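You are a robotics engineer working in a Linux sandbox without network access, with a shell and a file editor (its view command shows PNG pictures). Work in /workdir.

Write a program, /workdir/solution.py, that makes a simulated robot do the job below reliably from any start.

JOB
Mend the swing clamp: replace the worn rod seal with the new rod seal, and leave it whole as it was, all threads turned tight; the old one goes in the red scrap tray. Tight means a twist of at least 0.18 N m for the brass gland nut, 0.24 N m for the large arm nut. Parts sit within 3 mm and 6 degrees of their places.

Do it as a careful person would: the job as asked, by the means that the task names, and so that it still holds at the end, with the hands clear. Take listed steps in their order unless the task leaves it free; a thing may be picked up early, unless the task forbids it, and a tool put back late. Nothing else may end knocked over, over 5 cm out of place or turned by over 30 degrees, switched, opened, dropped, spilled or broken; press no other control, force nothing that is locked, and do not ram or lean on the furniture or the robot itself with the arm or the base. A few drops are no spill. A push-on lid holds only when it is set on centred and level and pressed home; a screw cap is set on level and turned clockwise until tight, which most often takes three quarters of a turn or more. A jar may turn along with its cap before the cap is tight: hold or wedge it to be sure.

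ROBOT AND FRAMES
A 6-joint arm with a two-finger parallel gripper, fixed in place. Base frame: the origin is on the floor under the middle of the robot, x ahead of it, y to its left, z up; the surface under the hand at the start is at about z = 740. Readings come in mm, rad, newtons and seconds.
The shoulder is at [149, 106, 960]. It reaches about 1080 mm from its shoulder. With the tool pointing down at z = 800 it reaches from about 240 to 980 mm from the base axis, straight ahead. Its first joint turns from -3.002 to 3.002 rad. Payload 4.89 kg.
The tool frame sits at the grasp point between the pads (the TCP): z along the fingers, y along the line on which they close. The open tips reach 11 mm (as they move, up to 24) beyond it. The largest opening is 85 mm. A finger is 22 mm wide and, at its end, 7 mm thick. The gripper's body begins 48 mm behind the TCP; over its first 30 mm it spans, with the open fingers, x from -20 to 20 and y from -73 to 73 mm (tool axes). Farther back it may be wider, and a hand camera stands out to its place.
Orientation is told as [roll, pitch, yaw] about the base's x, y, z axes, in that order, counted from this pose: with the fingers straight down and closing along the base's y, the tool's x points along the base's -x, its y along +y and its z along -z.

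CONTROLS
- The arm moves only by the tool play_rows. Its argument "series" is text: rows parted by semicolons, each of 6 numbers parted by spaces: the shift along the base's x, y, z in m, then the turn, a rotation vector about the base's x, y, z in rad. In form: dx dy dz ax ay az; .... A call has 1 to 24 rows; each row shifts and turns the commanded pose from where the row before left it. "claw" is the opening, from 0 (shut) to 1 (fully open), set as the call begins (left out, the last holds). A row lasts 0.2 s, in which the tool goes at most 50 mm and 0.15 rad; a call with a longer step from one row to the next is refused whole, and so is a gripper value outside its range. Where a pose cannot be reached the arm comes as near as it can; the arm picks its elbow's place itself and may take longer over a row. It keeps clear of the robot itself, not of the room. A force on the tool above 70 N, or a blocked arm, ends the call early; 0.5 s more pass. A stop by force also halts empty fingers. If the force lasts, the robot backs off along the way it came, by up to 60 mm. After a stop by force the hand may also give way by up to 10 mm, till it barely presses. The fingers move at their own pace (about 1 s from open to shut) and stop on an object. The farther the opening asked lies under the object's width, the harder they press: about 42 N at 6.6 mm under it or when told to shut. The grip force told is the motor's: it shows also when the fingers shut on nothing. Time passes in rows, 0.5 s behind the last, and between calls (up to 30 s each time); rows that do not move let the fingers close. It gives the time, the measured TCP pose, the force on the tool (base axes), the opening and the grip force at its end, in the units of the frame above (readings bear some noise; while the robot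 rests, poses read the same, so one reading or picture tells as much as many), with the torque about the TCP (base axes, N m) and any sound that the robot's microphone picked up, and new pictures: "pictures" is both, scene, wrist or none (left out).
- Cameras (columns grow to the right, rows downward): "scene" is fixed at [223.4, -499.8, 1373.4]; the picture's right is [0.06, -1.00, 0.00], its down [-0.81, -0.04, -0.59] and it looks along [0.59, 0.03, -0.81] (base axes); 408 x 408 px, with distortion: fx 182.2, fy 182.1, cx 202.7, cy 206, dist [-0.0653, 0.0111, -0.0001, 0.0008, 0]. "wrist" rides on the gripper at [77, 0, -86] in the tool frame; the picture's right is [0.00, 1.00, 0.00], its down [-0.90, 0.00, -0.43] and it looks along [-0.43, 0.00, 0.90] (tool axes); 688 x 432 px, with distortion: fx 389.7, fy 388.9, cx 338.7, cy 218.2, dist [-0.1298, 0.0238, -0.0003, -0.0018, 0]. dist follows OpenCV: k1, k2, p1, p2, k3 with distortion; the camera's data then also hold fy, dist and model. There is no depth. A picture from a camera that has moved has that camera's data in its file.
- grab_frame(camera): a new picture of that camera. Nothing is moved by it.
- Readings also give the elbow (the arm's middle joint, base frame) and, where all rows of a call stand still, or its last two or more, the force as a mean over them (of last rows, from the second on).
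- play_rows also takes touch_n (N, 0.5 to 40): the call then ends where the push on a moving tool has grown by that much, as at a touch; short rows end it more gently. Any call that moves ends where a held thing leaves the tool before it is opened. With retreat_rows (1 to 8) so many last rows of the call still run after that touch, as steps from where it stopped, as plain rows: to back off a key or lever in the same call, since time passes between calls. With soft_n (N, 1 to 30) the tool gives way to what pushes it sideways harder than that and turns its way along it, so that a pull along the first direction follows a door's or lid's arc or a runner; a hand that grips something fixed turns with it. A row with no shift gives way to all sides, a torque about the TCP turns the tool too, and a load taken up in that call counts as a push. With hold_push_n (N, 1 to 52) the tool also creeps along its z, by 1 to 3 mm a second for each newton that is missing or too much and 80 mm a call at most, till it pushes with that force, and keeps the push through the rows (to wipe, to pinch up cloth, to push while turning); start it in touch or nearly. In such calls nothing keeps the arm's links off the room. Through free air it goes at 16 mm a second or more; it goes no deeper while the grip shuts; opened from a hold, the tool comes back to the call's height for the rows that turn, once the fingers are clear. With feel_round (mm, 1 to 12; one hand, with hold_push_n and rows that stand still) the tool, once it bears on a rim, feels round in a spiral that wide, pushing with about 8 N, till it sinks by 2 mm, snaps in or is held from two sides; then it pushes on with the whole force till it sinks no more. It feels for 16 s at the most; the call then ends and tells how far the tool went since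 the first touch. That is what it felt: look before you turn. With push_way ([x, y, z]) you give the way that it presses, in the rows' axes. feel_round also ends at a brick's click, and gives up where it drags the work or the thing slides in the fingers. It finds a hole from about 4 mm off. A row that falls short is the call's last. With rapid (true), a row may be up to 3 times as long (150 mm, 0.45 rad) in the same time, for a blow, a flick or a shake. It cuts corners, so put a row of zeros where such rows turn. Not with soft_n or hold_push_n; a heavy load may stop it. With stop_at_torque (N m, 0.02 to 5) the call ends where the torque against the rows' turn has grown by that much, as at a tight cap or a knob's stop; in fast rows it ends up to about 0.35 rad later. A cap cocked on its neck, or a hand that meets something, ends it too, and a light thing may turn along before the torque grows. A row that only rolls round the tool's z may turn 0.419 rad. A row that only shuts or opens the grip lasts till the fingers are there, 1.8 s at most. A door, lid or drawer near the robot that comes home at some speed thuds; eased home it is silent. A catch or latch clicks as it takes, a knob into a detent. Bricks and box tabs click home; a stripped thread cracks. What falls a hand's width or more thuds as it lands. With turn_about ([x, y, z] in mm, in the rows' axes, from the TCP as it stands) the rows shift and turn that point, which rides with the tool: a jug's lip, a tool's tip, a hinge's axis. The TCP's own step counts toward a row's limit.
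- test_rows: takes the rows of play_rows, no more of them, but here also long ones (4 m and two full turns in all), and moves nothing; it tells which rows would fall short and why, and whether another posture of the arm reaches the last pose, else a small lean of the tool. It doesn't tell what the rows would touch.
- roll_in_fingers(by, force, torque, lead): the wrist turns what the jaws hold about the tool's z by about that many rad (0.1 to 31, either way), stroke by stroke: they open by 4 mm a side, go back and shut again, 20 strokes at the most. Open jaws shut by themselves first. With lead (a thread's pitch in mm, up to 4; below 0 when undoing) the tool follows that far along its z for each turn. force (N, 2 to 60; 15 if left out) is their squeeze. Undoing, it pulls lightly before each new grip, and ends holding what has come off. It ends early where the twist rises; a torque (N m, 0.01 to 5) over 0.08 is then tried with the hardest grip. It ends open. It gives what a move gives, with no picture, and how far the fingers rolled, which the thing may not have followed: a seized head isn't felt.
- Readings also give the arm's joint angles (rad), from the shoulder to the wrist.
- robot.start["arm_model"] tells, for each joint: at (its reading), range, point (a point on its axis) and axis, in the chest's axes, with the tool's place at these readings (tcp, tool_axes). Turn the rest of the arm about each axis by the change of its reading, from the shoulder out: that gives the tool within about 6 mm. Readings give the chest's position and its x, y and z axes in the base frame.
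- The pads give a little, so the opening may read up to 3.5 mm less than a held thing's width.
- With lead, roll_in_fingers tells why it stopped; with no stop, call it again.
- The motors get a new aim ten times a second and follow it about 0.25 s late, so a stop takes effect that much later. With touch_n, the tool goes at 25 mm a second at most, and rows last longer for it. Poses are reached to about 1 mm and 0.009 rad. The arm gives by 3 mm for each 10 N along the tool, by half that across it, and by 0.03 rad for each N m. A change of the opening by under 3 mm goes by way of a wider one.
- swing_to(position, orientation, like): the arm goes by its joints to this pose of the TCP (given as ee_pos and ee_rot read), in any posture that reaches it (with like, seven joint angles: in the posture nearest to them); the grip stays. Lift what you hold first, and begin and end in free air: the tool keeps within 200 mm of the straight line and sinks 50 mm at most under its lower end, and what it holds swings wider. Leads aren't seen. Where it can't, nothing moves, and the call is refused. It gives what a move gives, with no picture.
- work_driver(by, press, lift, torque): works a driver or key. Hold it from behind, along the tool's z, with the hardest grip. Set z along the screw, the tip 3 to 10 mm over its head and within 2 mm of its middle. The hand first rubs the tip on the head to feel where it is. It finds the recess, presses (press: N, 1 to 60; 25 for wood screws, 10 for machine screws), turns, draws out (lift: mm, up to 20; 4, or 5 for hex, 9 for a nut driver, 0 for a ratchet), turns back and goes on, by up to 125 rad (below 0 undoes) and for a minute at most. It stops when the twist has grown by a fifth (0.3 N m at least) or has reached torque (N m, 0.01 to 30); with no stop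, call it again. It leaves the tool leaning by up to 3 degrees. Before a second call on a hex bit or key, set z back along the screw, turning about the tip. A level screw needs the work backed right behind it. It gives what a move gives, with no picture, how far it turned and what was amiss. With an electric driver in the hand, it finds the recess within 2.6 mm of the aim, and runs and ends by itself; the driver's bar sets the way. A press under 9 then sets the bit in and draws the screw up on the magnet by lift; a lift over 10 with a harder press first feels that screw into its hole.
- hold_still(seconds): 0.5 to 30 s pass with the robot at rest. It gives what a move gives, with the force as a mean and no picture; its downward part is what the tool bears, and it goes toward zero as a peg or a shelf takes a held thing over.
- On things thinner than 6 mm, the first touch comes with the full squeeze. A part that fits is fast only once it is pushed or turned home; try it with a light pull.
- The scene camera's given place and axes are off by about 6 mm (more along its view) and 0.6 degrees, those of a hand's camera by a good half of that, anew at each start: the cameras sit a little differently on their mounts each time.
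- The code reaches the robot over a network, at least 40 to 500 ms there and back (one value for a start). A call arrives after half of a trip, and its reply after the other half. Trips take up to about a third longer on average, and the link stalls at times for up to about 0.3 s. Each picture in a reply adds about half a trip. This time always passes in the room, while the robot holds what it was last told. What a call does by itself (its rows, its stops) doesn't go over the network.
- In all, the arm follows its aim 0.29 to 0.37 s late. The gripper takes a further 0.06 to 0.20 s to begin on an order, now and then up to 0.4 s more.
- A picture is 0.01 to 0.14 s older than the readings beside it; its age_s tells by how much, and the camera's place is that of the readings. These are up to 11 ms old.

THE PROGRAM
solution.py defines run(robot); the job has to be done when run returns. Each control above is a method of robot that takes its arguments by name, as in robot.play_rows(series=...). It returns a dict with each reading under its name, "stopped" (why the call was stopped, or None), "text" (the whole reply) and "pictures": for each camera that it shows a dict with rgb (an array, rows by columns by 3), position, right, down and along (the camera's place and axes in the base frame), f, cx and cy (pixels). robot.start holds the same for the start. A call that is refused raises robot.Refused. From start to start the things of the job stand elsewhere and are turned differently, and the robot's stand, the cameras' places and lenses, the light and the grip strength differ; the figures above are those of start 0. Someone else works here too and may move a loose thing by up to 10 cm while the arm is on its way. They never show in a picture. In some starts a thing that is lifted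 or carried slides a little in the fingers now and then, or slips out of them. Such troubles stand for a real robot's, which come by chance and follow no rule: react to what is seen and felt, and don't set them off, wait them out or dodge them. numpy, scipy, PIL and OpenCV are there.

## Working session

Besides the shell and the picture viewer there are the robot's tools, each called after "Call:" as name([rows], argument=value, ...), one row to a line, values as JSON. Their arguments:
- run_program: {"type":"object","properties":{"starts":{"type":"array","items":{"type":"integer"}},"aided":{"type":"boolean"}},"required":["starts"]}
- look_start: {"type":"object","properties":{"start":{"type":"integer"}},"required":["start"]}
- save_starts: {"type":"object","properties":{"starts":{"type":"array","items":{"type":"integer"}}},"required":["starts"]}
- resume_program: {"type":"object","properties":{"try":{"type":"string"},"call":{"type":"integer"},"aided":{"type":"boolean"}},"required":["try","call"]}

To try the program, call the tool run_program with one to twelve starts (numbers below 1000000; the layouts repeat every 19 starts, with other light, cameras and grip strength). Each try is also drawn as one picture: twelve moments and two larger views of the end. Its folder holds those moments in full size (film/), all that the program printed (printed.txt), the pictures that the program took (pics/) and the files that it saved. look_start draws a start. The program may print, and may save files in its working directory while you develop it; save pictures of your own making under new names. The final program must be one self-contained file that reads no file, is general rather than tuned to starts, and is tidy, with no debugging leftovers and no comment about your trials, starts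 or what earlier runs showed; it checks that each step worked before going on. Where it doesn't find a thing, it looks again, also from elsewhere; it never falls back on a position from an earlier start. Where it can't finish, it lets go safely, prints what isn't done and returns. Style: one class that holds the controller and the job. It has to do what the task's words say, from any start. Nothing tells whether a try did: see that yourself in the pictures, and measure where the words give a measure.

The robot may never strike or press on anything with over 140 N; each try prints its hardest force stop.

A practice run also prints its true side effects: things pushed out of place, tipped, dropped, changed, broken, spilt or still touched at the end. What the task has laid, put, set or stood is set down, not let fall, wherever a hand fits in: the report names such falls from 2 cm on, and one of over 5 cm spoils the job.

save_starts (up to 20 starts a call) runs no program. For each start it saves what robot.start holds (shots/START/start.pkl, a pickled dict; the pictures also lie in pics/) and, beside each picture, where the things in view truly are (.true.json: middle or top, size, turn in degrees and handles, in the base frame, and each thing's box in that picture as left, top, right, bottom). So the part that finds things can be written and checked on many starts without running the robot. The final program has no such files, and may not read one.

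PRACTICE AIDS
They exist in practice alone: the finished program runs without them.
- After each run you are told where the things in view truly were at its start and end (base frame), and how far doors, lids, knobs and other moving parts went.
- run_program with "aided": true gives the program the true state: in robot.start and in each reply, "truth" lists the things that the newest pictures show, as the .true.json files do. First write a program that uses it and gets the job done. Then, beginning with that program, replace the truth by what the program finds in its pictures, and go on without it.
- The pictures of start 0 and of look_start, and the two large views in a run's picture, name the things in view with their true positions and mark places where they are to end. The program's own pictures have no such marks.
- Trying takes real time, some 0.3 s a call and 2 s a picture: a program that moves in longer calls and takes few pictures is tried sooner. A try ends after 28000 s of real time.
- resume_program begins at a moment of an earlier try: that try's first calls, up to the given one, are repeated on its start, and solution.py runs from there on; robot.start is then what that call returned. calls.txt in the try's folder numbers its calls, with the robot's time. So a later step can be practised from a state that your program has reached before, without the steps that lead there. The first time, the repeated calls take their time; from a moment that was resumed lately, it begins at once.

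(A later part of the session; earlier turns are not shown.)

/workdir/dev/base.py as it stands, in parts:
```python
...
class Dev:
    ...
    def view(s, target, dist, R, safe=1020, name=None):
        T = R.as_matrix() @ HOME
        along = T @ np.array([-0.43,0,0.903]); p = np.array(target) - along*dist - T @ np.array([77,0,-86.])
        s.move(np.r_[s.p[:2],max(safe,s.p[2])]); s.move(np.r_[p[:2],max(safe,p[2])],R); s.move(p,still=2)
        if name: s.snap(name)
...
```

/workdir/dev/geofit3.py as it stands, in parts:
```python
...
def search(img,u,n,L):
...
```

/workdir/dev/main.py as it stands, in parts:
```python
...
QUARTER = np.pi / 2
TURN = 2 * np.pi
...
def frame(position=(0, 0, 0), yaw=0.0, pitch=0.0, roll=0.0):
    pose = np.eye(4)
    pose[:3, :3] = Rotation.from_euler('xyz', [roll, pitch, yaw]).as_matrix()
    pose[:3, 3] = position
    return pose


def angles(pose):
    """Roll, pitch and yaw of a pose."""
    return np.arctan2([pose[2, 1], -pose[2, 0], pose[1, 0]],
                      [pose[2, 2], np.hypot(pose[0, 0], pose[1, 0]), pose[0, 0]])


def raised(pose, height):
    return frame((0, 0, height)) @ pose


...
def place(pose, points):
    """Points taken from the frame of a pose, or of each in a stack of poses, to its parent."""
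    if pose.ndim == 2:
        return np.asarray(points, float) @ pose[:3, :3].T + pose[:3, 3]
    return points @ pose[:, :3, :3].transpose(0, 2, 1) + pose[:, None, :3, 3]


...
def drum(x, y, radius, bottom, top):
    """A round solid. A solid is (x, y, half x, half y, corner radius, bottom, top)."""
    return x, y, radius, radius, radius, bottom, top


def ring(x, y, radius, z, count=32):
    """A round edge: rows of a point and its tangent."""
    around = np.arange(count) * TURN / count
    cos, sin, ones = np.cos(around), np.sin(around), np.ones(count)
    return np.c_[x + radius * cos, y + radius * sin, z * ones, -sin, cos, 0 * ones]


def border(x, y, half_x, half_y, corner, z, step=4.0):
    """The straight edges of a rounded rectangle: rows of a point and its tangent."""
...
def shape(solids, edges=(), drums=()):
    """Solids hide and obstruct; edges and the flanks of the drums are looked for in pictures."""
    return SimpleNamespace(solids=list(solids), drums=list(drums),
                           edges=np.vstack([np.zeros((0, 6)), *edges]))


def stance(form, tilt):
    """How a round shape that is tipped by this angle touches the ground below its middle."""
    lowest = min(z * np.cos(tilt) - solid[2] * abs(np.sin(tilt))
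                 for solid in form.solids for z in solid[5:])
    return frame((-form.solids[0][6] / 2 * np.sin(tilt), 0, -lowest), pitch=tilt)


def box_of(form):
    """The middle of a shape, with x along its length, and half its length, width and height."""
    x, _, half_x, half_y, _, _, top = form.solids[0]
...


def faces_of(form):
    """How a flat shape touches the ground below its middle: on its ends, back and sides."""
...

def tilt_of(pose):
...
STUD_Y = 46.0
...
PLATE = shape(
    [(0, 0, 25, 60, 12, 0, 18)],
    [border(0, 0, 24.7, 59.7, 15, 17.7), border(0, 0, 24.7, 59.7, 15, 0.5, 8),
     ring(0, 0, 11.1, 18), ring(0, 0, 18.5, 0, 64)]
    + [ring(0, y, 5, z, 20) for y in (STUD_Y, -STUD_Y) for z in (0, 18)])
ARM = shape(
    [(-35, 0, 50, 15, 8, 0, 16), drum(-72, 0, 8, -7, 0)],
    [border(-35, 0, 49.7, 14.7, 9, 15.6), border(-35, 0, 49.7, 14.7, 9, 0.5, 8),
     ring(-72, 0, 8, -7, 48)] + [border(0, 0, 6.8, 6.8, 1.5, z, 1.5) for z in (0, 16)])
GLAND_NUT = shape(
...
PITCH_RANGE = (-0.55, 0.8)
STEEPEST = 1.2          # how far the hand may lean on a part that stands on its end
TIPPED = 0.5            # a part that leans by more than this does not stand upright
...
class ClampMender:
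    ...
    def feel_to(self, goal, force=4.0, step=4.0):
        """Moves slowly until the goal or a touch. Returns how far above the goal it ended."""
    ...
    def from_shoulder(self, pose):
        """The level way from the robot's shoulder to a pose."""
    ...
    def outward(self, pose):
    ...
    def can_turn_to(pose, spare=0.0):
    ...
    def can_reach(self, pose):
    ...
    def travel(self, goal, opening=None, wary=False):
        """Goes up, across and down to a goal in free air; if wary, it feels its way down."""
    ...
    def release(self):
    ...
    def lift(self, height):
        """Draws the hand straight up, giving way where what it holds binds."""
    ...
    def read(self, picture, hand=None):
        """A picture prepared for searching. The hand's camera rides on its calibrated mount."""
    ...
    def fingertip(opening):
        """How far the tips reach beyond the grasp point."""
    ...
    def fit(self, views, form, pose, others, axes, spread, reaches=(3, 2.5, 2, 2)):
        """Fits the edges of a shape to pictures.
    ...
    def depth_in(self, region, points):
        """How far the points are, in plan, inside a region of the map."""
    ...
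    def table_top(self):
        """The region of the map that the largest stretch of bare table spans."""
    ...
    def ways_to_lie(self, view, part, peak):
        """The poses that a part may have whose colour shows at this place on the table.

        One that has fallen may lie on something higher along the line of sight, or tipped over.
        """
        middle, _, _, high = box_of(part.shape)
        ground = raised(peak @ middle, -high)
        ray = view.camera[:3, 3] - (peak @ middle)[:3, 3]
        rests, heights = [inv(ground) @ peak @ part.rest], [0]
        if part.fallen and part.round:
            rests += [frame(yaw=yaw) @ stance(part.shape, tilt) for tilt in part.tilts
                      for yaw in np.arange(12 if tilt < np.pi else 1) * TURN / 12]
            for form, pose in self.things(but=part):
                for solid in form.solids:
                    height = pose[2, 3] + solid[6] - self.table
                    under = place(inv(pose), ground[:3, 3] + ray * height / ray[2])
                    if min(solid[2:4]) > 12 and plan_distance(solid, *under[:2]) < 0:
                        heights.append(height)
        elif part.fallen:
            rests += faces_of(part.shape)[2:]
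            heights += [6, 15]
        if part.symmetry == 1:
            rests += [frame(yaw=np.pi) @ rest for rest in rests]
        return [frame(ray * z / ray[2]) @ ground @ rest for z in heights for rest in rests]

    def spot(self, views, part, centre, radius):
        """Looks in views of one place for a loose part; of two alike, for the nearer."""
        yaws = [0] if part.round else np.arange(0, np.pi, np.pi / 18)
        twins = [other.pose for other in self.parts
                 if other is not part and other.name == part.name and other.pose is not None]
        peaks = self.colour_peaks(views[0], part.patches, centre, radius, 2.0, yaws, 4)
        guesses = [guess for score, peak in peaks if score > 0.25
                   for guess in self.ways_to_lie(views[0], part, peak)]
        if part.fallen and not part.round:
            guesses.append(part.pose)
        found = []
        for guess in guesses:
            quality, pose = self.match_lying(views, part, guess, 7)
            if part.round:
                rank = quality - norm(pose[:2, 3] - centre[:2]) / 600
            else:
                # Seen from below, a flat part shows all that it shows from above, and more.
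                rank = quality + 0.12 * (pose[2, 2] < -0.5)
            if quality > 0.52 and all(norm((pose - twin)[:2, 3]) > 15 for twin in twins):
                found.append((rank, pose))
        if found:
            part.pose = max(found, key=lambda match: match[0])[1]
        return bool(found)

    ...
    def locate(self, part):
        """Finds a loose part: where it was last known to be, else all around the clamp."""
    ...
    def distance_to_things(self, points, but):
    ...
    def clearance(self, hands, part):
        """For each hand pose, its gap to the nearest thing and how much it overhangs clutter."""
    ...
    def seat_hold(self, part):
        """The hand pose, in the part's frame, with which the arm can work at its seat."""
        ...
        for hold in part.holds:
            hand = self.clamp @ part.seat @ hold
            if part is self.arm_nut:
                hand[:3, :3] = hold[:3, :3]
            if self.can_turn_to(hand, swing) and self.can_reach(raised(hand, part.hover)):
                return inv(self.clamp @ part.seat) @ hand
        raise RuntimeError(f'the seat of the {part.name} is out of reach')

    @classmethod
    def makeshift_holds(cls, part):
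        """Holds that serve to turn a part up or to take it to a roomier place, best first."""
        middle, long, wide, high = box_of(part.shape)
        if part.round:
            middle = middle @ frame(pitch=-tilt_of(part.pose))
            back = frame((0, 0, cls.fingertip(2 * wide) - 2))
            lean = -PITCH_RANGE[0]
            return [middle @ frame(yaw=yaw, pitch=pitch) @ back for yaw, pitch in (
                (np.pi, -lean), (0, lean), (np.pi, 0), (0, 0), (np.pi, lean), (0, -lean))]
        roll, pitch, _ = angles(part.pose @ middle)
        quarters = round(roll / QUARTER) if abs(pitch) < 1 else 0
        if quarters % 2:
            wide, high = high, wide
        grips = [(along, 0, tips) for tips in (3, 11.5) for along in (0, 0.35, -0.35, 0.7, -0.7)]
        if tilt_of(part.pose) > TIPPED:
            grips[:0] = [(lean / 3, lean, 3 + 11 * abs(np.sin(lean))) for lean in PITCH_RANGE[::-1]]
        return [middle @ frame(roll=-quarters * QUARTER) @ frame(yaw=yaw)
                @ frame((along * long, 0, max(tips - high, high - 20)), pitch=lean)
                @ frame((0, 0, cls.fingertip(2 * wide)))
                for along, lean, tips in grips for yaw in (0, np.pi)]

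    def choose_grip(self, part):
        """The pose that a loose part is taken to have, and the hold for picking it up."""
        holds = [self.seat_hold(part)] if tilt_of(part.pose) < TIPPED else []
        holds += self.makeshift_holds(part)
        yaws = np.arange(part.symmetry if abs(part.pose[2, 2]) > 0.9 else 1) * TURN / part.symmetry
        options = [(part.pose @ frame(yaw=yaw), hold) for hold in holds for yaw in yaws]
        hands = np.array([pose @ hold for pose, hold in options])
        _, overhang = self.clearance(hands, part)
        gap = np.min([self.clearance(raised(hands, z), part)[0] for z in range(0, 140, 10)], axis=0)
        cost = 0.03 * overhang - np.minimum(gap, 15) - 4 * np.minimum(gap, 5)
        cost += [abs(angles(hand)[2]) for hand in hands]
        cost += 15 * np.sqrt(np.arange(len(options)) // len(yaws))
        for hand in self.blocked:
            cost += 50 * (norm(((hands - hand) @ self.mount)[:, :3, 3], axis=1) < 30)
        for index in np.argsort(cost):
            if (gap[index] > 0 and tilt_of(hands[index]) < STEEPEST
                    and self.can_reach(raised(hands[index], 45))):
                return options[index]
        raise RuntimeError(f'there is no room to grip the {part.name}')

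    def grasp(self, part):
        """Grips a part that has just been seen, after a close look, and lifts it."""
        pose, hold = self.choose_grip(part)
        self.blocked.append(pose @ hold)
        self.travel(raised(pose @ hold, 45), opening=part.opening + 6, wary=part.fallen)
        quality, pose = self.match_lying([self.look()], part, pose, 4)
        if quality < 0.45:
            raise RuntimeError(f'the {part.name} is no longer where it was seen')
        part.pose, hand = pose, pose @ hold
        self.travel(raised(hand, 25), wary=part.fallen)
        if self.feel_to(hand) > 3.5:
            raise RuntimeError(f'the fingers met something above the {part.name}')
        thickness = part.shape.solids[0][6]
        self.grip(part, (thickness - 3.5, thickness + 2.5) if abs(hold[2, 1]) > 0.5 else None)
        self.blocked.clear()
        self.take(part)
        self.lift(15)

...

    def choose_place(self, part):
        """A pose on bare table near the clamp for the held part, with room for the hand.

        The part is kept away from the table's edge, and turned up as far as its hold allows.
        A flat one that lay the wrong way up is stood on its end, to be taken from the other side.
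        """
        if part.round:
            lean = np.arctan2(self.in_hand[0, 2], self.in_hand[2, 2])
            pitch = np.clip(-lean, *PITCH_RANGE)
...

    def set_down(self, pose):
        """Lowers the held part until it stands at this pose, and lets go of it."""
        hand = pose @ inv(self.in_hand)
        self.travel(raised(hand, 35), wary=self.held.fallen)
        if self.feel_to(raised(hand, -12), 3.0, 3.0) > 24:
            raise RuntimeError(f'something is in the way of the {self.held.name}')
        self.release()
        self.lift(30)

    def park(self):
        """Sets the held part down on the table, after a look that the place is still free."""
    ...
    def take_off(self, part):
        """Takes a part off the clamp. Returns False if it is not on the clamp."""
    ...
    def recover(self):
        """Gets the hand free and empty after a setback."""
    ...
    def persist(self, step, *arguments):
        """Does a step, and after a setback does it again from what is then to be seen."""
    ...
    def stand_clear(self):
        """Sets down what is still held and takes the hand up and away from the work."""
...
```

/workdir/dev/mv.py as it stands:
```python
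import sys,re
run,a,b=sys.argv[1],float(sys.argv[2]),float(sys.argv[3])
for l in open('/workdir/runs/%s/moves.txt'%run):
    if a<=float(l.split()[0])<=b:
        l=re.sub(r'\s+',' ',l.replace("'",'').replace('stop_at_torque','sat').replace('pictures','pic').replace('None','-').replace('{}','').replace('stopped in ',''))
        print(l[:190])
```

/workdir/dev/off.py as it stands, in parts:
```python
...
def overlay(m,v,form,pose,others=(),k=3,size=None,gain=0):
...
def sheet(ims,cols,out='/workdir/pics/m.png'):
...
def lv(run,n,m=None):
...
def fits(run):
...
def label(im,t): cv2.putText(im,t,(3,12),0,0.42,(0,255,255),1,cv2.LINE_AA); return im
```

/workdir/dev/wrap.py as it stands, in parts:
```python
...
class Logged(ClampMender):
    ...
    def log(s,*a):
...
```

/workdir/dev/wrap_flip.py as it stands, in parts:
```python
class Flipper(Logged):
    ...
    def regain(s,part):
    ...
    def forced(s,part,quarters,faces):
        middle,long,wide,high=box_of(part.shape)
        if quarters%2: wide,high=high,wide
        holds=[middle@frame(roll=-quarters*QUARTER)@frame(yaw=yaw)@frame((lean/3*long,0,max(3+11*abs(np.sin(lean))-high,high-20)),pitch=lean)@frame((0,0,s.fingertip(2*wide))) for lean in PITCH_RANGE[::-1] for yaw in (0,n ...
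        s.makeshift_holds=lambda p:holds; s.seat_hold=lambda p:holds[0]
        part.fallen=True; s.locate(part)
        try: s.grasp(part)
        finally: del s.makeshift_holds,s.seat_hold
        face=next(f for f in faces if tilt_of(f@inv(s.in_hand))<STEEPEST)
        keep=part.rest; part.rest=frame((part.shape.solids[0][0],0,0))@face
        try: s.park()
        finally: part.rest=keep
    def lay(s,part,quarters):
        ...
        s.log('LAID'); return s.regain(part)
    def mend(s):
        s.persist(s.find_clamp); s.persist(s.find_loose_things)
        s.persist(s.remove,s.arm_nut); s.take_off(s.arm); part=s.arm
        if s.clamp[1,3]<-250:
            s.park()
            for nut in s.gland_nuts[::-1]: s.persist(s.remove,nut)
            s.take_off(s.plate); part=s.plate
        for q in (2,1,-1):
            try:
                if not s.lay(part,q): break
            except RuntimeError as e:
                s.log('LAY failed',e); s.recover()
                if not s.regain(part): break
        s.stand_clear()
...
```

```bash
cd /workdir/dev && cat > t_under.py <<'E'
from off import *
ims=[]
for run,n,name,k in (('035_start11',32,'ARM',-1),('035_start11',33,'ARM',-1),('035_start11',62,'ARM',0),('035_start11',38,'ARM',2),('035_start17',41,'PLATE',-1),('035_start17',42,'PLATE',-1),('035_start17',87,'PLATE',0),('035_start17',35,'PLATE',2)):
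    form={'ARM':ARM,'PLATE':PLATE}[name]
    L=[(q,p) for nn,who,nm,p,q in fits(run) if nn==n and nm==name and (k!=-1 or p[2,2]<-.7)]
    q,p=max(L,key=lambda a:a[0]); m,v=lv(run,n)
    ims.append(label(overlay(m,v,form,p,size=380),'%s v%d q%.2f'%(run,n,q)))
sheet(ims,4)
E
python3 t_under.py
```

```text
(no output)
```

View /workdir/pics/m.png

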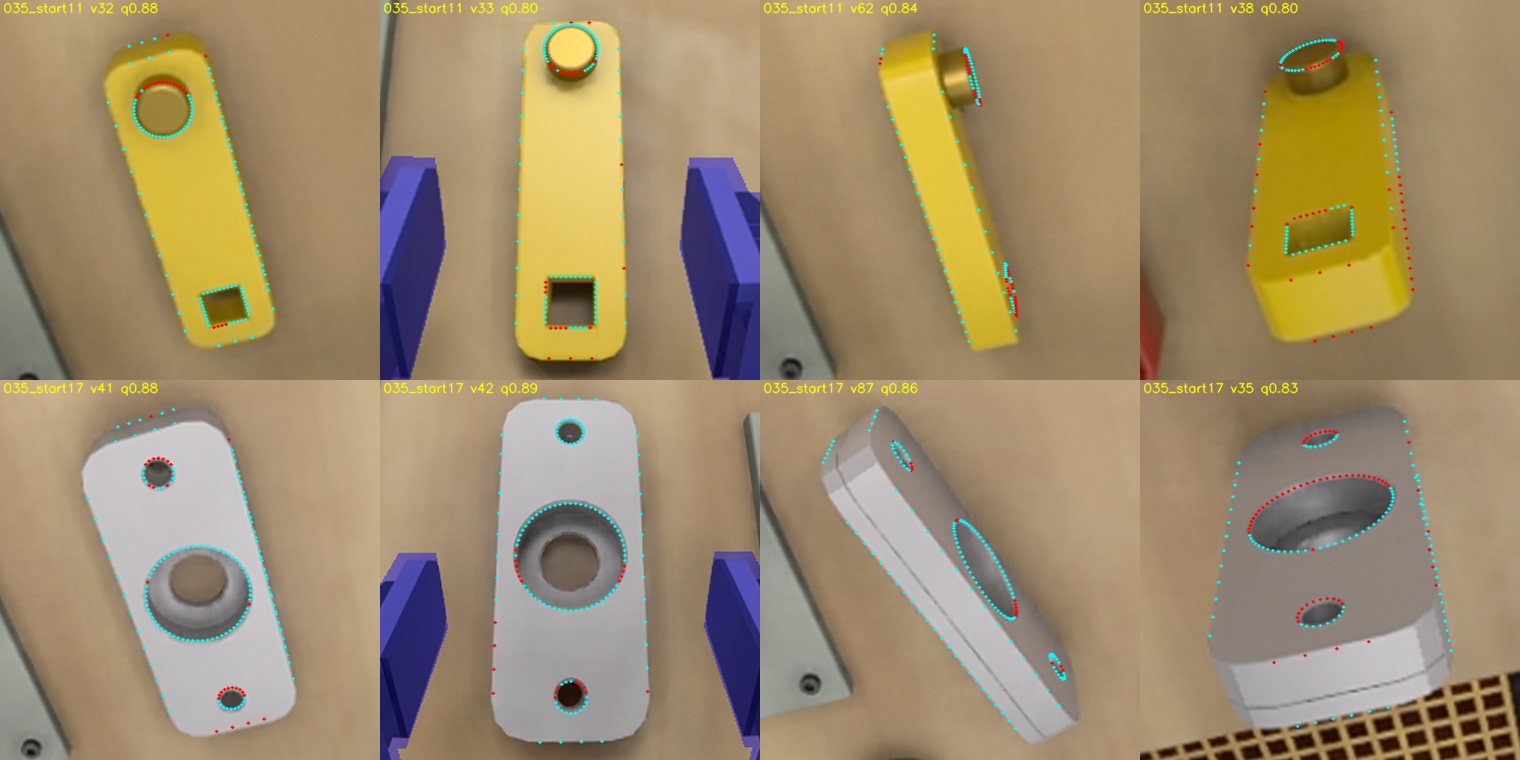

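```bash
cd /workdir/dev && cat > t_mark.py <<'E'
from off import *
for run,ns,name in (('035_start11',(30,31,32),'ARM'),('035_start17',(39,40,41),'PLATE')):
    form={'ARM':ARM,'PLATE':PLATE}[name]
    q,p=max([(q,p) for nn,who,nm,p,q in fits(run) if nn==ns[-1] and nm==name and p[2,2]<-.7],key=lambda a:a[0])
    m=None; V=[]
    for n in ns: m,v=lv(run,n,m); V.append(v)
    if name=='ARM':
        base=[border(-35,0,49.7,14.7,9,15.6),border(-35,0,49.7,14.7,9,0.5),border(0,0,6.8,6.8,1.5,0,1.5)]
        for z in (-7,-7.5,-8,-8.5):
            print(z,['%.1f:%.2f'%(r,m.fit(V,shape(form.solids[:1],base+[ring(-72,0,r,z,96)]),p,[],np.eye(3),(3,3,1,0,0,.05))[1]) for r in (6.8,7.1,7.4,7.7,8,8.3)])
    else:
        base=[border(0,0,24.7,59.7,15,17.7),border(0,0,24.7,59.7,15,0.5)]
        for h in (4.6,5,5.4):
            print(h,['%.1f:%.2f'%(r,m.fit(V,shape(form.solids,base+[ring(0,y,h,0,20) for y in (46,-46)]+[ring(0,0,r,0,96)]),p,[],np.eye(3),(3,3,1,0,0,.05))[1]) for r in (18.2,18.5,18.8,19.1,19.4,19.7)])
E
python3 t_mark.py
```

```text
-7 ['6.8:0.95', '7.1:0.92', '7.4:0.95', '7.7:0.95', '8.0:0.84', '8.3:0.86']
-7.5 ['6.8:0.93', '7.1:0.92', '7.4:0.97', '7.7:0.97', '8.0:0.86', '8.3:0.85']
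-8 ['6.8:0.91', '7.1:0.92', '7.4:0.97', '7.7:0.98', '8.0:0.89', '8.3:0.85']
-8.5 ['6.8:0.85', '7.1:0.94', '7.4:0.97', '7.7:0.98', '8.0:0.93', '8.3:0.84']
4.6 ['18.2:0.91', '18.5:0.95', '18.8:0.94', '19.1:0.84', '19.4:0.78', '19.7:0.67']
5 ['18.2:0.83', '18.5:0.90', '18.8:0.88', '19.1:0.78', '19.4:0.74', '19.7:0.65']
5.4 ['18.2:0.77', '18.5:0.82', '18.8:0.81', '19.1:0.73', '19.4:0.69', '19.7:0.57']
```

```bash
cd /workdir && python3 - <<'E'
p='dev/main.py'; s=open(p).read()
def rep(a,b,n=1):
    global s
    assert s.count(a)==n,(s.count(a),a)
    s=s.replace(a,b)
rep("""ring(0, 0, 18.5, 0, 64)]
    + [ring(0, y, 5, z, 20) for y in (STUD_Y, -STUD_Y) for z in (0, 18)])""","""ring(0, 0, 18.6, 0, 96)]
    + [ring(0, y, radius, z, 20) for y in (STUD_Y, -STUD_Y) for radius, z in ((4.6, 0), (5, 18))])""")
rep("drum(-72, 0, 8, -7, 0)]","drum(-72, 0, 7.6, -8, 0)]")
rep("ring(-72, 0, 8, -7, 48)]","ring(-72, 0, 7.6, -8, 96)]")
rep("""                # Seen from below, a flat part shows all that it shows from above, and more.
                rank = quality + 0.12 * (pose[2, 2] < -0.5)
""","""                # A flat part on its back shows the outline of an upright one, and more.
                rank = quality + 0.2 * (pose[2, 2] < -0.5)
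""")
a=s[s.index("    @classmethod\n    def makeshift_holds"):s.index("    def grasp(self, part):")]
b='''    @classmethod
    def makeshift_holds(cls, part, pose):
        """Holds that serve to turn a part up or to take it to a roomier place, best first."""
        middle, long, wide, high = box_of(part.shape)
        if part.round:
            middle = middle @ frame(pitch=-tilt_of(pose))
            back = frame((0, 0, cls.fingertip(2 * wide) - 2))
            lean = -PITCH_RANGE[0]
            return [middle @ frame(yaw=yaw, pitch=pitch) @ back for yaw, pitch in (
                (np.pi, -lean), (0, lean), (np.pi, 0), (0, 0), (np.pi, lean), (0, -lean))]
        roll, pitch, _ = angles(pose @ middle)
        quarters = round(roll / QUARTER) if abs(pitch) < 1 else 0
        if quarters % 2:
            wide, high = high, wide
        grips = [(along, 0, tips) for tips in (3, 11.5) for along in (0, 0.35, -0.35, 0.7, -0.7)]
        if tilt_of(pose) > TIPPED:
            grips[:0] = [(lean / 3, lean, 3 + 11 * abs(np.sin(lean))) for lean in PITCH_RANGE[::-1]]
        holds = [middle @ frame(roll=-quarters * QUARTER) @ frame(yaw=yaw)
                 @ frame((along * long, 0, max(tips - high, high - 20)), pitch=lean)
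                 @ frame((0, 0, cls.fingertip(2 * wide)))
                 for along, lean, tips in grips for yaw in (0, np.pi)]
        return [hold for hold in holds if tilt_of(pose @ hold) < STEEPEST]

    def holds_for(self, part, pose):
        """The holds for a loose part that lies like this, best first."""
        holds = self.makeshift_holds(part, pose)
        return [self.seat_hold(part), *holds] if tilt_of(pose) < TIPPED else holds

    def choose_grip(self, part):
        """The pose that a loose part is taken to have, and the hold for picking it up."""
        yaws = np.arange(part.symmetry if abs(part.pose[2, 2]) > 0.9 else 1) * TURN / part.symmetry
        options = [(part.pose @ frame(yaw=yaw), hold)
                   for hold in self.holds_for(part, part.pose) for yaw in yaws]
        hands = np.array([pose @ hold for pose, hold in options])
        _, overhang = self.clearance(hands, part)
        gap = np.min([self.clearance(raised(hands, z), part)[0] for z in range(0, 140, 10)], axis=0)
        cost = 0.03 * overhang - np.minimum(gap, 15) - 4 * np.minimum(gap, 5)
        cost += [abs(angles(hand)[2]) for hand in hands]
        cost += 15 * np.sqrt(np.arange(len(options)) // len(yaws))
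        for hand in self.blocked:
            cost += 50 * (norm(((hands - hand) @ self.mount)[:, :3, 3], axis=1) < 30)
        for index in np.argsort(cost):
            if gap[index] > 0 and self.can_reach(raised(hands[index], 45)):
                return options[index]
        raise RuntimeError(f'there is no room to grip the {part.name}')

'''
s=s.replace(a,b)
a=s[s.index("    def choose_place(self, part):"):s.index("    def set_down(self, pose):")]
b='''    def ways_to_set_down(self, part):
        """How the held part can rest on the table, each with the hold for taking it up again.

        It is turned up as far as its hold allows. A flat part that lay the wrong way up is
        stood on its end, to be taken from another side.
        """
        if part.round:
            lean = np.arctan2(self.in_hand[0, 2], self.in_hand[2, 2])
            pitch = np.clip(-lean, *PITCH_RANGE)
            rest = frame(pitch=pitch) @ self.in_hand
            rest[:3, 3] = stance(part.shape, pitch + lean)[:3, 3]
            yaws = (-QUARTER, QUARTER) if pitch > 0.2 else (-QUARTER, 0, QUARTER)
            return [(frame(yaw=yaw) @ rest, inv(self.in_hand)) for yaw in yaws]
        faces = [frame((-part.shape.solids[0][0], 0, 0)) @ part.rest, *faces_of(part.shape)]
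        face = next(face for face in faces if tilt_of(face @ inv(self.in_hand)) < STEEPEST)
        rests = [frame(yaw=yaw - angles(face @ inv(self.in_hand))[2]) @ face
                 for yaw in (-QUARTER, QUARTER)]
        return [(rest, next(hold for hold in self.holds_for(part, rest)
                            if self.can_turn_to(rest @ hold))) for rest in rests]

    def choose_place(self, part):
        """A pose for the held part on bare table, away from its edge, with room for the hand."""
        ways, ticks = self.ways_to_set_down(part), np.arange(-300, 301, 12)
        poses = np.array([frame(self.clamp[:3, 3] + (x, y, 0)) @ rest
                          for x, y in product(ticks, ticks) for rest, _ in ways])
        x, _, half_x, half_y, _, _, top = part.shape.solids[0]
        outline = np.vstack([border(x, 0, half_x, half_y, 0, top / 2, 12)[:, :3], [x, 0, top / 2]])
        points = place(poses, outline)
        margin = np.minimum(self.depth_in(self.free, points),
                            self.distance_to_things(points, part)).min(axis=1)
        inland = self.depth_in(self.table_top(), points).min(axis=1)
        hands = poses @ inv(self.in_hand)
        later = poses @ np.array([hold for _, hold in ways] * len(ticks) ** 2)
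        gaps, overhangs = zip(self.clearance(hands, part), self.clearance(later, part))
        gap, offsets = np.minimum(*gaps), poses[:, :3, 3] - self.clamp[:3, 3]
        cost = (0.3 * norm(offsets, axis=1) + 0.4 * offsets @ self.outward(self.clamp)
                + 0.15 * np.maximum(*overhangs) - 4 * np.minimum(margin, 40)
                - 4 * np.minimum(gap, 28) - 20 * hands[:, 1, 1]
                - 2 * np.minimum(inland, 165 if part.round else 140))
        stretch, reach = norm(self.from_shoulder(hands), axis=1), np.inf
        for index in np.argsort(cost):
            if margin[index] > 20 and gap[index] > 10 and stretch[index] < reach:
                if all(self.can_reach(raised(hand[index], 120)) for hand in (hands, later)):
                    return poses[index]
                reach = stretch[index] - 10
        raise RuntimeError(f'there is no free place for the {part.name}')

'''
s=s.replace(a,b)
open(p,'w').write(s)
t=open('dev/wrap_flip.py').read()
t=t.replace("s.makeshift_holds=lambda p:holds; s.seat_hold=lambda p:holds[0]","s.holds_for=lambda p,pose:[h for h in holds if tilt_of(pose@h)<STEEPEST]").replace("finally: del s.makeshift_holds,s.seat_hold","finally: del s.holds_for")
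open('dev/wrap_flip.py','w').write(t)
E
awk 'length>100' dev/main.py
cd dev && cat > t_rank.py <<'E'
from off import *
import time
# re-run spot on logged triples, print the best quality of each way up
def cls(form,p):
    b=p@box_of(form)[0]; return 'up' if p[2,2]>.7 else 'back' if p[2,2]<-.7 else 'end' if abs(b[2,0])>.7 else 'side%+d'%np.sign(p[0,2] if abs(p[0,2])>.5 else p[1,2])
for run,ns,k in (('035_start11',(16,17,18),'arm'),('035_start11',(30,31,32),'arm'),('035_start11',(60,61,62),'arm'),('035_start11',(36,37,38),'arm'),('035_start17',(23,24,25),'plate'),('035_start17',(39,40,41),'plate'),('035_start17',(85,86,87),'plate'),('035_start17',(33,34,35),'plate')):
    m=None; V=[]
    for n in ns: m,v=lv(run,n,m); V.append(v)
    part=getattr(m,k); part.fallen=True; best={}; ml=m.match_lying
    def rec(*a):
        q,p=ml(*a); c=cls(part.shape,p); best[c]=max(best.get(c,0),q); return q,p
    m.match_lying=rec; t=time.time(); r=m.spot(V,part,(part.pose@box_of(part.shape)[0])[:3,3],150)
    print(run,ns,r,cls(part.shape,part.pose),'%.0fs'%(time.time()-t),' '.join('%s %.2f'%kv for kv in sorted(best.items(),key=lambda kv:-kv[1])))
E
python3 t_rank.py
```

```text
035_start11 (16, 17, 18) True up 14s up 0.91 side+1 0.61 side-1 0.55 back 0.49
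035_start11 (30, 31, 32) True back 14s up 0.99 back 0.98 side+1 0.61 side-1 0.59
035_start11 (60, 61, 62) True side+1 12s side+1 0.80 side-1 0.61 back 0.44 up 0.43
035_start11 (36, 37, 38) True end 14s end 0.84 side+1 0.47 side-1 0.45 back 0.34 up 0.26
035_start17 (23, 24, 25) True up 6s up 0.80 side-1 0.50 back 0.48 side+1 0.25
035_start17 (39, 40, 41) True back 6s back 0.96 up 0.76 side+1 0.29 side-1 0.23
035_start17 (85, 86, 87) True side-1 7s side-1 0.70 side+1 0.65 back 0.24 up 0.23
035_start17 (33, 34, 35) True end 9s end 0.83 up 0.40 side+1 0.38 back 0.37 side-1 0.37
```

```bash
cd /workdir && python3 - <<'E'
p='dev/main.py'; s=open(p).read()
def rep(a,b,n=1):
    global s
    assert s.count(a)==n,(s.count(a),a)
    s=s.replace(a,b)
rep("""        middle, _, _, high = box_of(part.shape)
        ground = raised(peak @ middle, -high)
        ray = view.camera[:3, 3] - (peak @ middle)[:3, 3]
""","""        middle, _, wide, high = box_of(part.shape)
        ground = raised(peak @ middle, -high)
        ray = view.camera[:3, 3] - (peak @ middle)[:3, 3]
""")
rep("""            rests += faces_of(part.shape)[2:]
            heights += [6, 15]
        if part.symmetry == 1:
            rests += [frame(yaw=np.pi) @ rest for rest in rests]
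        return [frame(ray * z / ray[2]) @ ground @ rest for z in heights for rest in rests]
""","""            _, _, back, *sides = faces_of(part.shape)
            rests.append(back)
            heights += [6, 15]
        places = [(frame(ray * z / ray[2]), rest) for z in heights for rest in rests]
        if part.fallen and not part.round:
            places += [(frame(ray * [1, 1, 0] * (wide - high) * share / ray[2]), side)
                       for side in sides for share in (1, 2)]
        turns = (0, np.pi) if part.symmetry == 1 else (0,)
        return [at @ ground @ frame(yaw=turn) @ rest for at, rest in places for turn in turns]
""")
open(p,'w').write(s)
E
cd dev && sed -i 's/^    print(run,ns,r/    ims+=[label(overlay(m,v,part.shape,part.pose,size=250),cls(part.shape,part.pose)) for v in V] if "side" in cls(part.shape,part.pose) else []\n    print(run,ns,r/; s/^import time/import time; ims=[]/' t_rank.py && echo 'sheet(ims,6)' >> t_rank.py && python3 t_rank.py
```

```text
035_start11 (16, 17, 18) True up 12s up 0.91 side+1 0.60 side-1 0.55 back 0.49
035_start11 (30, 31, 32) True back 12s up 0.99 back 0.98 side+1 0.61 side-1 0.60
035_start11 (60, 61, 62) True side+1 10s side+1 0.81 side-1 0.56 back 0.44 up 0.43
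035_start11 (36, 37, 38) True end 11s end 0.84 side-1 0.49 side+1 0.48 back 0.34 up 0.26
035_start17 (23, 24, 25) True up 5s up 0.80 side-1 0.62 side+1 0.57 back 0.48
035_start17 (39, 40, 41) True back 6s back 0.96 up 0.76 side-1 0.65 side+1 0.65
035_start17 (85, 86, 87) True side+1 4s side+1 0.87 side-1 0.84 back 0.24 up 0.23
035_start17 (33, 34, 35) True end 7s end 0.83 side+1 0.42 side-1 0.41 up 0.40 back 0.37
```

View /workdir/pics/m.png

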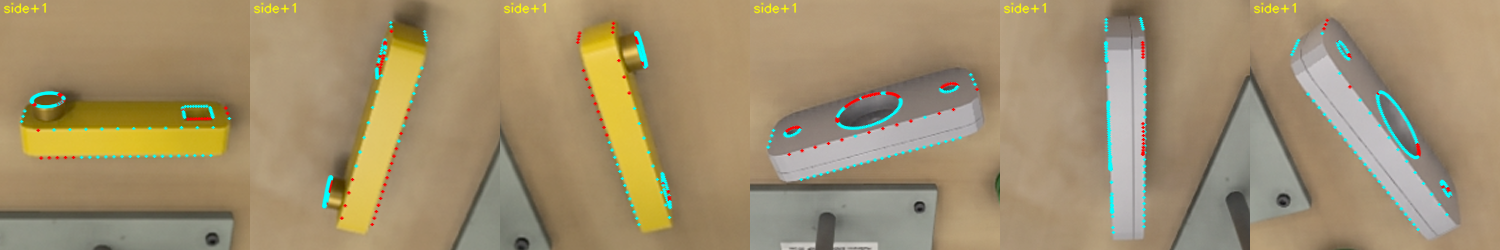

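```bash
cd /workdir && python3 - <<'E'
p='dev/main.py'; s=open(p).read()
def rep(a,b,n=1):
    global s
    assert s.count(a)==n,(s.count(a),a)
    s=s.replace(a,b)
rep("""            guesses.append(part.pose)
""","""            middle = box_of(part.shape)[0]
            guesses += [part.pose, part.pose @ middle @ frame(roll=np.pi) @ inv(middle)]
""")
open(p,'w').write(s)
t=open('dev/wrap_flip.py').read()
t=t[:t.index("    def mend(s):")]+'''    def askew(s,part,turn):
        """part is held over its seat: lays it on the rod turned"""
        s.log('ASKEW',part.name,turn)
        hand=s.clamp@part.seat@frame(yaw=turn)@inv(s.in_hand)
        s.travel(raised(hand,part.hover-4)); s.feel_to(raised(hand,10),3.0); s.release(); s.lift(20)
        part.pose=raised(s.clamp@part.seat,50); part.fallen=True
        s.persist(s.remove,part); s.log('REMOVED')
    def against(s,part,pose):
        s.log('AGAINST',part.name)
        hold=s.makeshift_holds(part,part.pose)[16:18]
        s.holds_for=lambda p,pose:hold
        part.fallen=False; s.locate(part)
        try: s.grasp(part)
        finally: del s.holds_for
        options=[pose,pose@frame(yaw=np.pi)]
        pose=options[np.argmax(s.clearance([p@inv(s.in_hand) for p in options],part)[0])]
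        s.set_down(pose); s.log('LAID'); return s.regain(part)
    def mend(s):
        s.persist(s.find_clamp); s.persist(s.find_loose_things)
        s.persist(s.remove,s.arm_nut); s.take_off(s.arm); part=s.arm
        if s.clamp[1,3]<-250:
            s.park()
            for nut in s.gland_nuts[::-1]: s.persist(s.remove,nut)
            s.take_off(s.plate); part=s.plate
        try:
            s.askew(part,0.15 if s.clamp[0,3]>800 else -0.4)
            if part is s.plate: s.against(part,s.clamp@frame((-123,28,0)))
            else: s.regain(part)
        except RuntimeError as e:
            s.log('test failed',e); s.recover(); s.regain(part)
        for q in (2,1 if s.clamp[0,3]>800 else -1):
            try:
                if not s.lay(part,q): break
            except RuntimeError as e:
                s.log('LAY failed',e); s.recover()
                if not s.regain(part): break
        s.stand_clear()
ATTEMPTS=3
Logged=Flipper
'''
open('dev/wrap_flip.py','w').write(t)
E
cat dev/main.py dev/wrap.py dev/wrap_flip.py > solution.py && python3 -c "import ast;ast.parse(open('solution.py').read())"
```

```text
(no output)
```

Call:
run_program(starts=[3,10,8,14], aided=true)

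```text
start 3: the program ran to its end; ended at 1068 s after 583 calls; force stops 0; side effects: none; picture: runs/036_start3/film.png
truly, at the start (base frame, mm): new rod seal middle [765.0, -367.0, 749.0], turned 164.0 degrees; gland plate middle [840.0, -170.0, 815.0], turned -90.0 degrees; clamp arm middle [805.0, -170.0, 871.0], turned -90.0 degrees; brass gland nut middle [840.0, -216.0, 833.0], turned -90.0 degrees; large arm nut middle [840.0, -170.0, 893.0], turned -90.0 degrees; scrap top [860.0, 70.0, 744.0], turned -90.0 degrees
truly, at the end (base frame, mm): new rod seal middle [765.0, -367.0, 749.0], turned 164.0 degrees; gland plate middle [840.0, -170.0, 815.0], turned -90.0 degrees; clamp arm middle [851.0, -336.0, 748.0], turned 0.0 degrees; brass gland nut middle [840.0, -124.0, 833.0], turned -90.0 degrees; brass gland nut middle [840.0, -216.0, 833.0], turned -90.0 degrees; large arm nut middle [756.0, -27.0, 750.0], turned 157.0 degrees; scrap top [860.0, 70.0, 744.0], turned -90.0 degrees; red scrap tray middle [860.0, 70.0, 755.0], turned -90.0 degrees; leaflet middle [1068.0, -145.0, 873.0], turned -86.0 degrees
Setback: the clamp arm is no longer where it was seen.

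start 10: the program ran to its end; ended at 1181 s after 657 calls; force stops 1, the hardest at 70 N; side effects: none; picture: runs/036_start10/film.png
truly, at the start (base frame, mm): new rod seal middle [638.0, -304.0, 749.0], turned 118.0 degrees; gland plate middle [840.0, -320.0, 815.0], turned -90.0 degrees; clamp arm middle [805.0, -320.0, 871.0], turned -90.0 degrees; brass gland nut middle [840.0, -274.0, 833.0], turned -90.0 degrees; brass gland nut middle [840.0, -366.0, 833.0], turned -90.0 degrees; large arm nut middle [840.0, -320.0, 893.0], turned -90.0 degrees; scrap top [860.0, -80.0, 744.0], turned -90.0 degrees
truly, at the end (base frame, mm): new rod seal middle [638.0, -304.0, 749.0], turned 118.0 degrees; gland plate middle [672.0, -583.0, 749.0], turned -90.0 degrees; clamp arm middle [743.0, -488.0, 748.0], turned 0.0 degrees; brass gland nut middle [815.0, -476.0, 749.0], turned -43.0 degrees; brass gland nut middle [744.0, -93.0, 749.0], turned -38.0 degrees; large arm nut middle [756.0, -176.0, 750.0], turned 157.0 degrees; worn rod seal middle [840.0, -320.0, 809.0], turned -90.0 degrees; scrap top [860.0, -80.0, 744.0], turned -90.0 degrees; red scrap tray middle [860.0, -80.0, 755.0], turned -90.0 degrees

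start 8: the program crashed; ended at 1331 s after 565 calls; force stops 0; side effects: none; picture: runs/036_start8/film.png
truly, at the start (base frame, mm): new rod seal middle [629.0, -424.0, 749.0], turned 5.0 degrees; gland plate middle [690.0, -220.0, 815.0], turned -90.0 degrees; clamp arm middle [655.0, -220.0, 871.0], turned -90.0 degrees; brass gland nut middle [690.0, -266.0, 833.0], turned -90.0 degrees; large arm nut middle [690.0, -220.0, 893.0], turned -90.0 degrees; scrap top [710.0, 20.0, 744.0], turned -90.0 degrees; yellow-ringed chuck middle [585.0, -605.0, 803.0], turned 0.0 degrees; blue-ringed chuck middle [585.0, -685.0, 803.0], turned 0.0 degrees; red-ringed chuck middle [665.0, -605.0, 803.0], turned -90.0 degrees; green-ringed chuck middle [665.0, -685.0, 803.0], turned -90.0 degrees
truly, at the end (base frame, mm): new rod seal middle [629.0, -424.0, 749.0], turned 5.0 degrees; gland plate middle [690.0, -220.0, 815.0], turned -90.0 degrees; clamp arm middle [661.0, -208.0, 873.0], turned -109.0 degrees; brass gland nut middle [690.0, -266.0, 833.0], turned -90.0 degrees; large arm nut middle [607.0, -77.0, 750.0], turned 157.0 degrees; scrap top [710.0, 20.0, 744.0], turned -90.0 degrees; red scrap tray middle [710.0, 20.0, 755.0], turned -90.0 degrees; leaflet middle [1013.0, -136.0, 873.0], turned -92.0 degrees; red-ringed chuck middle [665.0, -605.0, 803.0], turned -90.0 degrees; yellow-ringed chuck middle [585.0, -605.0, 803.0], turned 0.0 degrees
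Setback: there is no room to grip the clamp arm.
Setback: the clamp arm was not found.
Setback: the clamp arm was not found.
Setback: the clamp arm was not found.
Setback: the clamp arm was not found.
Setback: the clamp arm was not found.
Traceback (most recent call last):
  File "solution.py", line 1388, in run
    m.mend()
    ~~~~~~^^
  File "solution.py", line 1452, in mend
    if not s.lay(part,q): break
           ~~~~~^^^^^^^^
  File "solution.py", line 1417, in lay
    s.park(); s.forced(part,0,faces[:2]); s.forced(part,quarters,faces[2:])
    ~~~~~~^^
  File "solution.py", line 1053, in park
    pose = self.choose_place(self.held)
  File "solution.py", line 1398, in choose_place
    r=super().choose_place(part); h=r@inv(s.in_hand); s.log('  PLACE',part.name,r[:3,3],r[:3,2],'hand',angles(h)); return r
  File "solution.py", line 1017, in choose_place
    ways, ticks = self.ways_to_set_down(part), np.arange(-300, 301, 12)
                  ~~~~~~~~~~~~~~~~~~~~~^^^^^^
  File "solution.py", line 1001, in ways_to_set_down
    if part.round:
       ^^^^^^^^^^
AttributeError: 'NoneType' object has no attribute 'round'

start 14: the program ran to its end; ended at 1569 s after 748 calls; force stops 0; side effects: none; picture: runs/036_start14/film.png
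truly, at the start (base frame, mm): new rod seal middle [685.0, -523.0, 749.0], turned -151.0 degrees; gland plate middle [740.0, -370.0, 815.0], turned -90.0 degrees; clamp arm middle [705.0, -370.0, 871.0], turned -90.0 degrees; scrap top [760.0, -130.0, 744.0], turned -90.0 degrees
truly, at the end (base frame, mm): new rod seal middle [685.0, -523.0, 749.0], turned -151.0 degrees; gland plate middle [765.0, -610.0, 749.0], turned -89.0 degrees; clamp arm middle [597.0, -131.0, 748.0], turned 180.0 degrees; brass gland nut middle [654.0, -155.0, 749.0], turned -42.0 degrees; brass gland nut middle [726.0, -249.0, 749.0], turned -67.0 degrees; large arm nut middle [653.0, -226.0, 750.0], turned 157.0 degrees; worn rod seal middle [740.0, -370.0, 809.0], turned -90.0 degrees; scrap top [760.0, -130.0, 744.0], turned -90.0 degrees; red scrap tray middle [760.0, -130.0, 755.0], turned -90.0 degrees
```

```bash
cd /workdir; grep -n "force" runs/036_start10/moves.txt | grep -v touch_n | cut -c1-60; grep -v share runs/036_start10/log.txt | grep -v "  fit" | sed -n '/ASKEW/,$p' | grep -E "ASKEW|REMOVED|AGAINST|LAID|LAY|GRIP|PRINT|SOUND" | sed 's/  */ /g' | cut -c1-120; echo; grep -v share runs/036_start8/log.txt | sed -n '/ASKEW/,$p' | grep -v "match_lying" | sed 's/  */ /g' | cut -c1-170 | head -12;  for s in 3 10 14; do grep -A3 ASKEW runs/036_start$s/log.txt | grep height_on | sed 's/  */ /g' | cut -c1-170; done
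```

```text
233:   667 8 None {} aim [ 717.4 -336.5  839.4] [-0.   -0.  
 587 ASKEW gland plate 0.15
 635 REMOVED
 635 AGAINST gland plate
 642 GRIP gland plate [ 658.79 -134.61 771.96] [ 0. -0. 1.57]
 700 GRIP gland plate [ 659.7 -463.05 763.16] [ 0. -0. 1.57]
 718 LAY gland plate 2
 769 GRIP gland plate [ 660.5 -554.43 765.52] [0. 0.8 1.57]
 851 GRIP gland plate [ 841.29 -185.37 831.04] [-0. -0.77 -1.59]
 868 LAY failed the gland plate is no longer where it was seen
 895 GRIP gland plate [ 840.93 -183.75 821.93] [0. 1.02 1.58]
 980 GRIP gland plate [ 670.66 -142.17 763.33] [ 0. -0. -1.57]
 1009 LAY gland plate 1
 1057 GRIP gland plate [ 660.66 -459.67 765. ] [ 0.03 0.8 -1.55]
 1092 LAY failed the gland plate slipped out of the fingers
 1120 GRIP gland plate [ 655.61 -467. 763.86] [ 0. -0. 1.3]

 195 ASKEW clamp arm -0.4
 204 STEP remove clamp arm calls 72
 210 fit v14 height_on_seat ARM q0.50 [ 689.71 -219.94 881.13] [ -0.4 -0.53 -16.71] clamp arm err [-4.84 -1.83 12.31] yaw -109.0 tilt 29
 213 SPOT v15 clamp arm True (array([ 662.04, -200.52, 765.64]), array([ 0.01, -0.07, 1. ])) [([661.0, -208.0, 873.0], -109.0, 29)]
 234 SPOT v16 clamp arm False None [([661.0, -208.0, 873.0], -109.0, 29)]
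 244 SPOT v19 clamp arm True (array([ 770.56, -211.29, 751.95]), array([-0.18, -0.97, -0.18])) [([661.0, -208.0, 873.0], -109.0, 29)]
 269 SPOT v20 clamp arm False None [([661.0, -208.0, 873.0], -109.0, 29)]
 286 SPOT v23 clamp arm True (array([ 634.96, -315.26, 761.21]), array([-0.68, -0.59, 0.44])) [([661.0, -208.0, 873.0], -109.0, 29)]
 313 SPOT v24 new rod seal True (array([ 628.93, -424.25, 748.52]), array([0., 0., 1.])) [([629.0, -424.0, 749.0], 5.0, 0)]
 313 SPOT v24 clamp arm False None [([661.0, -208.0, 873.0], -109.0, 29)]
 317 SPOT v27 clamp arm True (array([733.31, -84.51, 753.18]), array([-0., 0., -1.])) [([661.0, -208.0, 873.0], -109.0, 29)]
 344 SPOT v28 large arm nut False None [([607.0, -77.0, 750.0], 157.0, 0)]
 182 fit v14 height_on_seat ARM q0.71 [ 839.98 -169.75 878.65] [-3.64 -4.62 7.93] clamp arm err [-0.97 -0.33 1.3 ] yaw -82.0 tilt 11
 599 fit v20 height_on_seat PLATE q0.89 [ 840.33 -320.16 833.74] [-0.03 0.92 8.47] gland pla err [ 0.47 -0.13 -0.26] yaw -81.0 tilt 0
 694 fit v21 height_on_seat PLATE q0.78 [ 739.36 -369.79 834.09] [ -0.5 0.13 -28.69] gland pla err [-0.58 0.27 0.09] yaw -118.0 tilt 1
```

```bash
cd /workdir && python3 dev/mv.py 036_start10 660 676 | cut -c1-200; python3 dev/mv.py 036_start10 1074 1093 | cut -c1-200;  grep -v share runs/036_start10/log.txt | awk '$1>=851 && $1<=868' | tail -4 | sed 's/  */ /g' | cut -c1-170; grep -v share runs/036_start3/log.txt | grep -B3 "no longer" | sed 's/  */ /g' | cut -c1-170; cd dev; python3 - <<'E'
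from off import *
import re
ims=[]
def last(run,pat):
    L=open('/workdir/runs/%s/log.txt'%run).read().split('\n'); i=[k for k,l in enumerate(L) if pat in l][0]
    return int([re.search(r'fit v(\d+)',l).group(1) for l in L[:i] if 'fit v' in l][-1])
for run,n,name in (('036_start8',14,'ARM'),('036_start3',14,'ARM'),('036_start10',last('036_start10','no longer'),'PLATE'),('036_start3',last('036_start3','no longer'),'ARM')):
    form={'ARM':ARM,'PLATE':PLATE}[name]
    q,p=max([(q,p) for nn,who,nm,p,q in fits(run) if nn==n and nm==name],key=lambda a:a[0]); m,v=lv(run,n)
    ims.append(label(overlay(m,v,form,p,size=380),'%s v%d q%.2f'%(run,n,q)))
sheet(ims,4)
E
```

```text
 660 4 - aim [ 658.97 -134.76 941.63] [ 0. -0. 1.57] err [ 0.33 -0.04 -1.23 4. 0. 3.43] F [-0.6, -0.2, -1.8] M [0.11, 0.0, 0.0] w 49.8 g 49.3 
 665 23 - aim [ 717.14 -334.43 941.63] [ 0. 0. -1.57] err [-0.64 -0.57 -1.03 -2.02 1.98 7.75] F [-1.0, 0.0, -2.4] M [-0.1, 0.0, 0.02] w 49.8 g 48.8 
 667 8 - aim [ 717.4 -336.5 839.4] [-0. -0. -1.56] err [0. 0. 0. 0. 0. 0.] F [0.6, -0.1, -3.0] M [-0.07, 0.08, -0.05] w 49.8 g 48.2 row 7: the force on the tool passed its limit at 
 672 21 - {touch_n: 15} aim [ 717.4 -336.5 941.63] [-0. -0. -1.56] err [-0.2 0.6 -0.03 0. 0. 0. ] F [0.0, -0.2, -2.9] M [-0.11, 0.02, -0.03] w 49.8 g 48.7 
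 1079 29 68 {touch_n: 8} aim [ 660.66 -459.67 810. ] [ 0.03 0.8 -1.55] err [-2.16 -1.53 -0.5 -3.82 -4.08 3.13] F [0.12, -0.01, 0.1] M [0.03, 0.01, 0.03] w 68.3 g 0.0 
 1080 3 - aim [ 660.66 -459.67 810. ] [ 0.03 0.8 -1.55] err [ 0.34 0.27 -0.5 3.05 0.97 -6.86] F [0.35, 0.07, 0.18] M [0.05, -0.01, -0.02] w 68.3 g 0.1 
 1081 1 - {pic: wrist} aim [ 660.66 -459.67 810. ] [ 0.03 0.8 -1.55] err [ 0.34 0.17 -0.5 3.05 0.97 -6.86] F [0.11, -0.02, 0.12] M [-0.01, -0.05, -0.01] w 68.3 g 0.1 
 1083 6 - {touch_n: 8} aim [ 660.78 -459.99 790.78] [ 0.03 0.8 -1.55] err [ 0.02 0.89 -0.28 3.05 0.97 -6.66] F [-0.06, 0.09, -0.06] M [0.03, 0.01, 0.03] w 68.3 g 0.0 
 1086 7 - {touch_n: 4.0} aim [ 660.78 -459.99 765.78] [ 0.03 0.8 -1.55] err [ 1.42 -0.51 -1.08 3.05 0.97 -6.66] F [0.7, 0.5, -0.4] M [0.03, 0.0, -0.01] w 68.3 g 0.1 
 1088 1 0 aim [ 660.78 -459.99 765.78] [ 0.03 0.8 -1.55] err [ 1.22 -0.71 -0.58 3.96 5.85 -4.63] F [0.14, -0.02, 0.26] M [0.04, -0.02, -0.04] w 50.2 g 49.7 
 1089 3 - {touch_n: 15} aim [ 660.78 -459.99 780.78] [ 0.03 0.8 -1.55] err [ 0.72 -0.41 -1.58 3.02 2.36 -4.23] F [-0.1, 0.4, 0.5] M [0.01, 0.01, 0.02] w 49.2 g 31.8 
 1092 5 - aim [ 661. -460.7 858.6] [ 0.03 0.8 -1.56] err [0. 0. 0. 0. 0. 0.] F [-0.3, 0.1, -1.9] M [0.13, -0.02, 0.01] w 8.1 g 1.4 row 5: the held thing left the tool; the commande 
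 868 fit v38 match_lying PLATE q0.30 [ 841.21 -191.92 799.86] [90.16 0.01 -0.45] gland pla err [ 0.14 0.08 -0.17] yaw 90.0 tilt 90
 868 fit v38 match_lying PLATE q0.37 [ 841.26 -192.03 800.13] [88.62 0.35 -1.39] gland pla err [ 0.05 -0.03 0.35] yaw 90.0 tilt 90
 868 LAY failed the gland plate is no longer where it was seen
 868 RECOVER
 483 GRIP clamp arm [670.76 -91.08 766.25] [-0.07 0.8 1.53]
 507 fit v39 match_lying ARM q0.66 [671.53 -86.49 754.47] [177.07 0.07 90.4 ] clamp arm err [ 0. -0.49 -0.98] yaw -180.0 tilt 180
 507 fit v39 match_lying ARM q0.69 [671.13 -86.5 759.15] [174.27 -5.17 90.47] clamp arm err [-0.14 0.05 0.54] yaw -180.0 tilt 180
 507 PRINT Setback: the clamp arm is no longer where it was seen.
```

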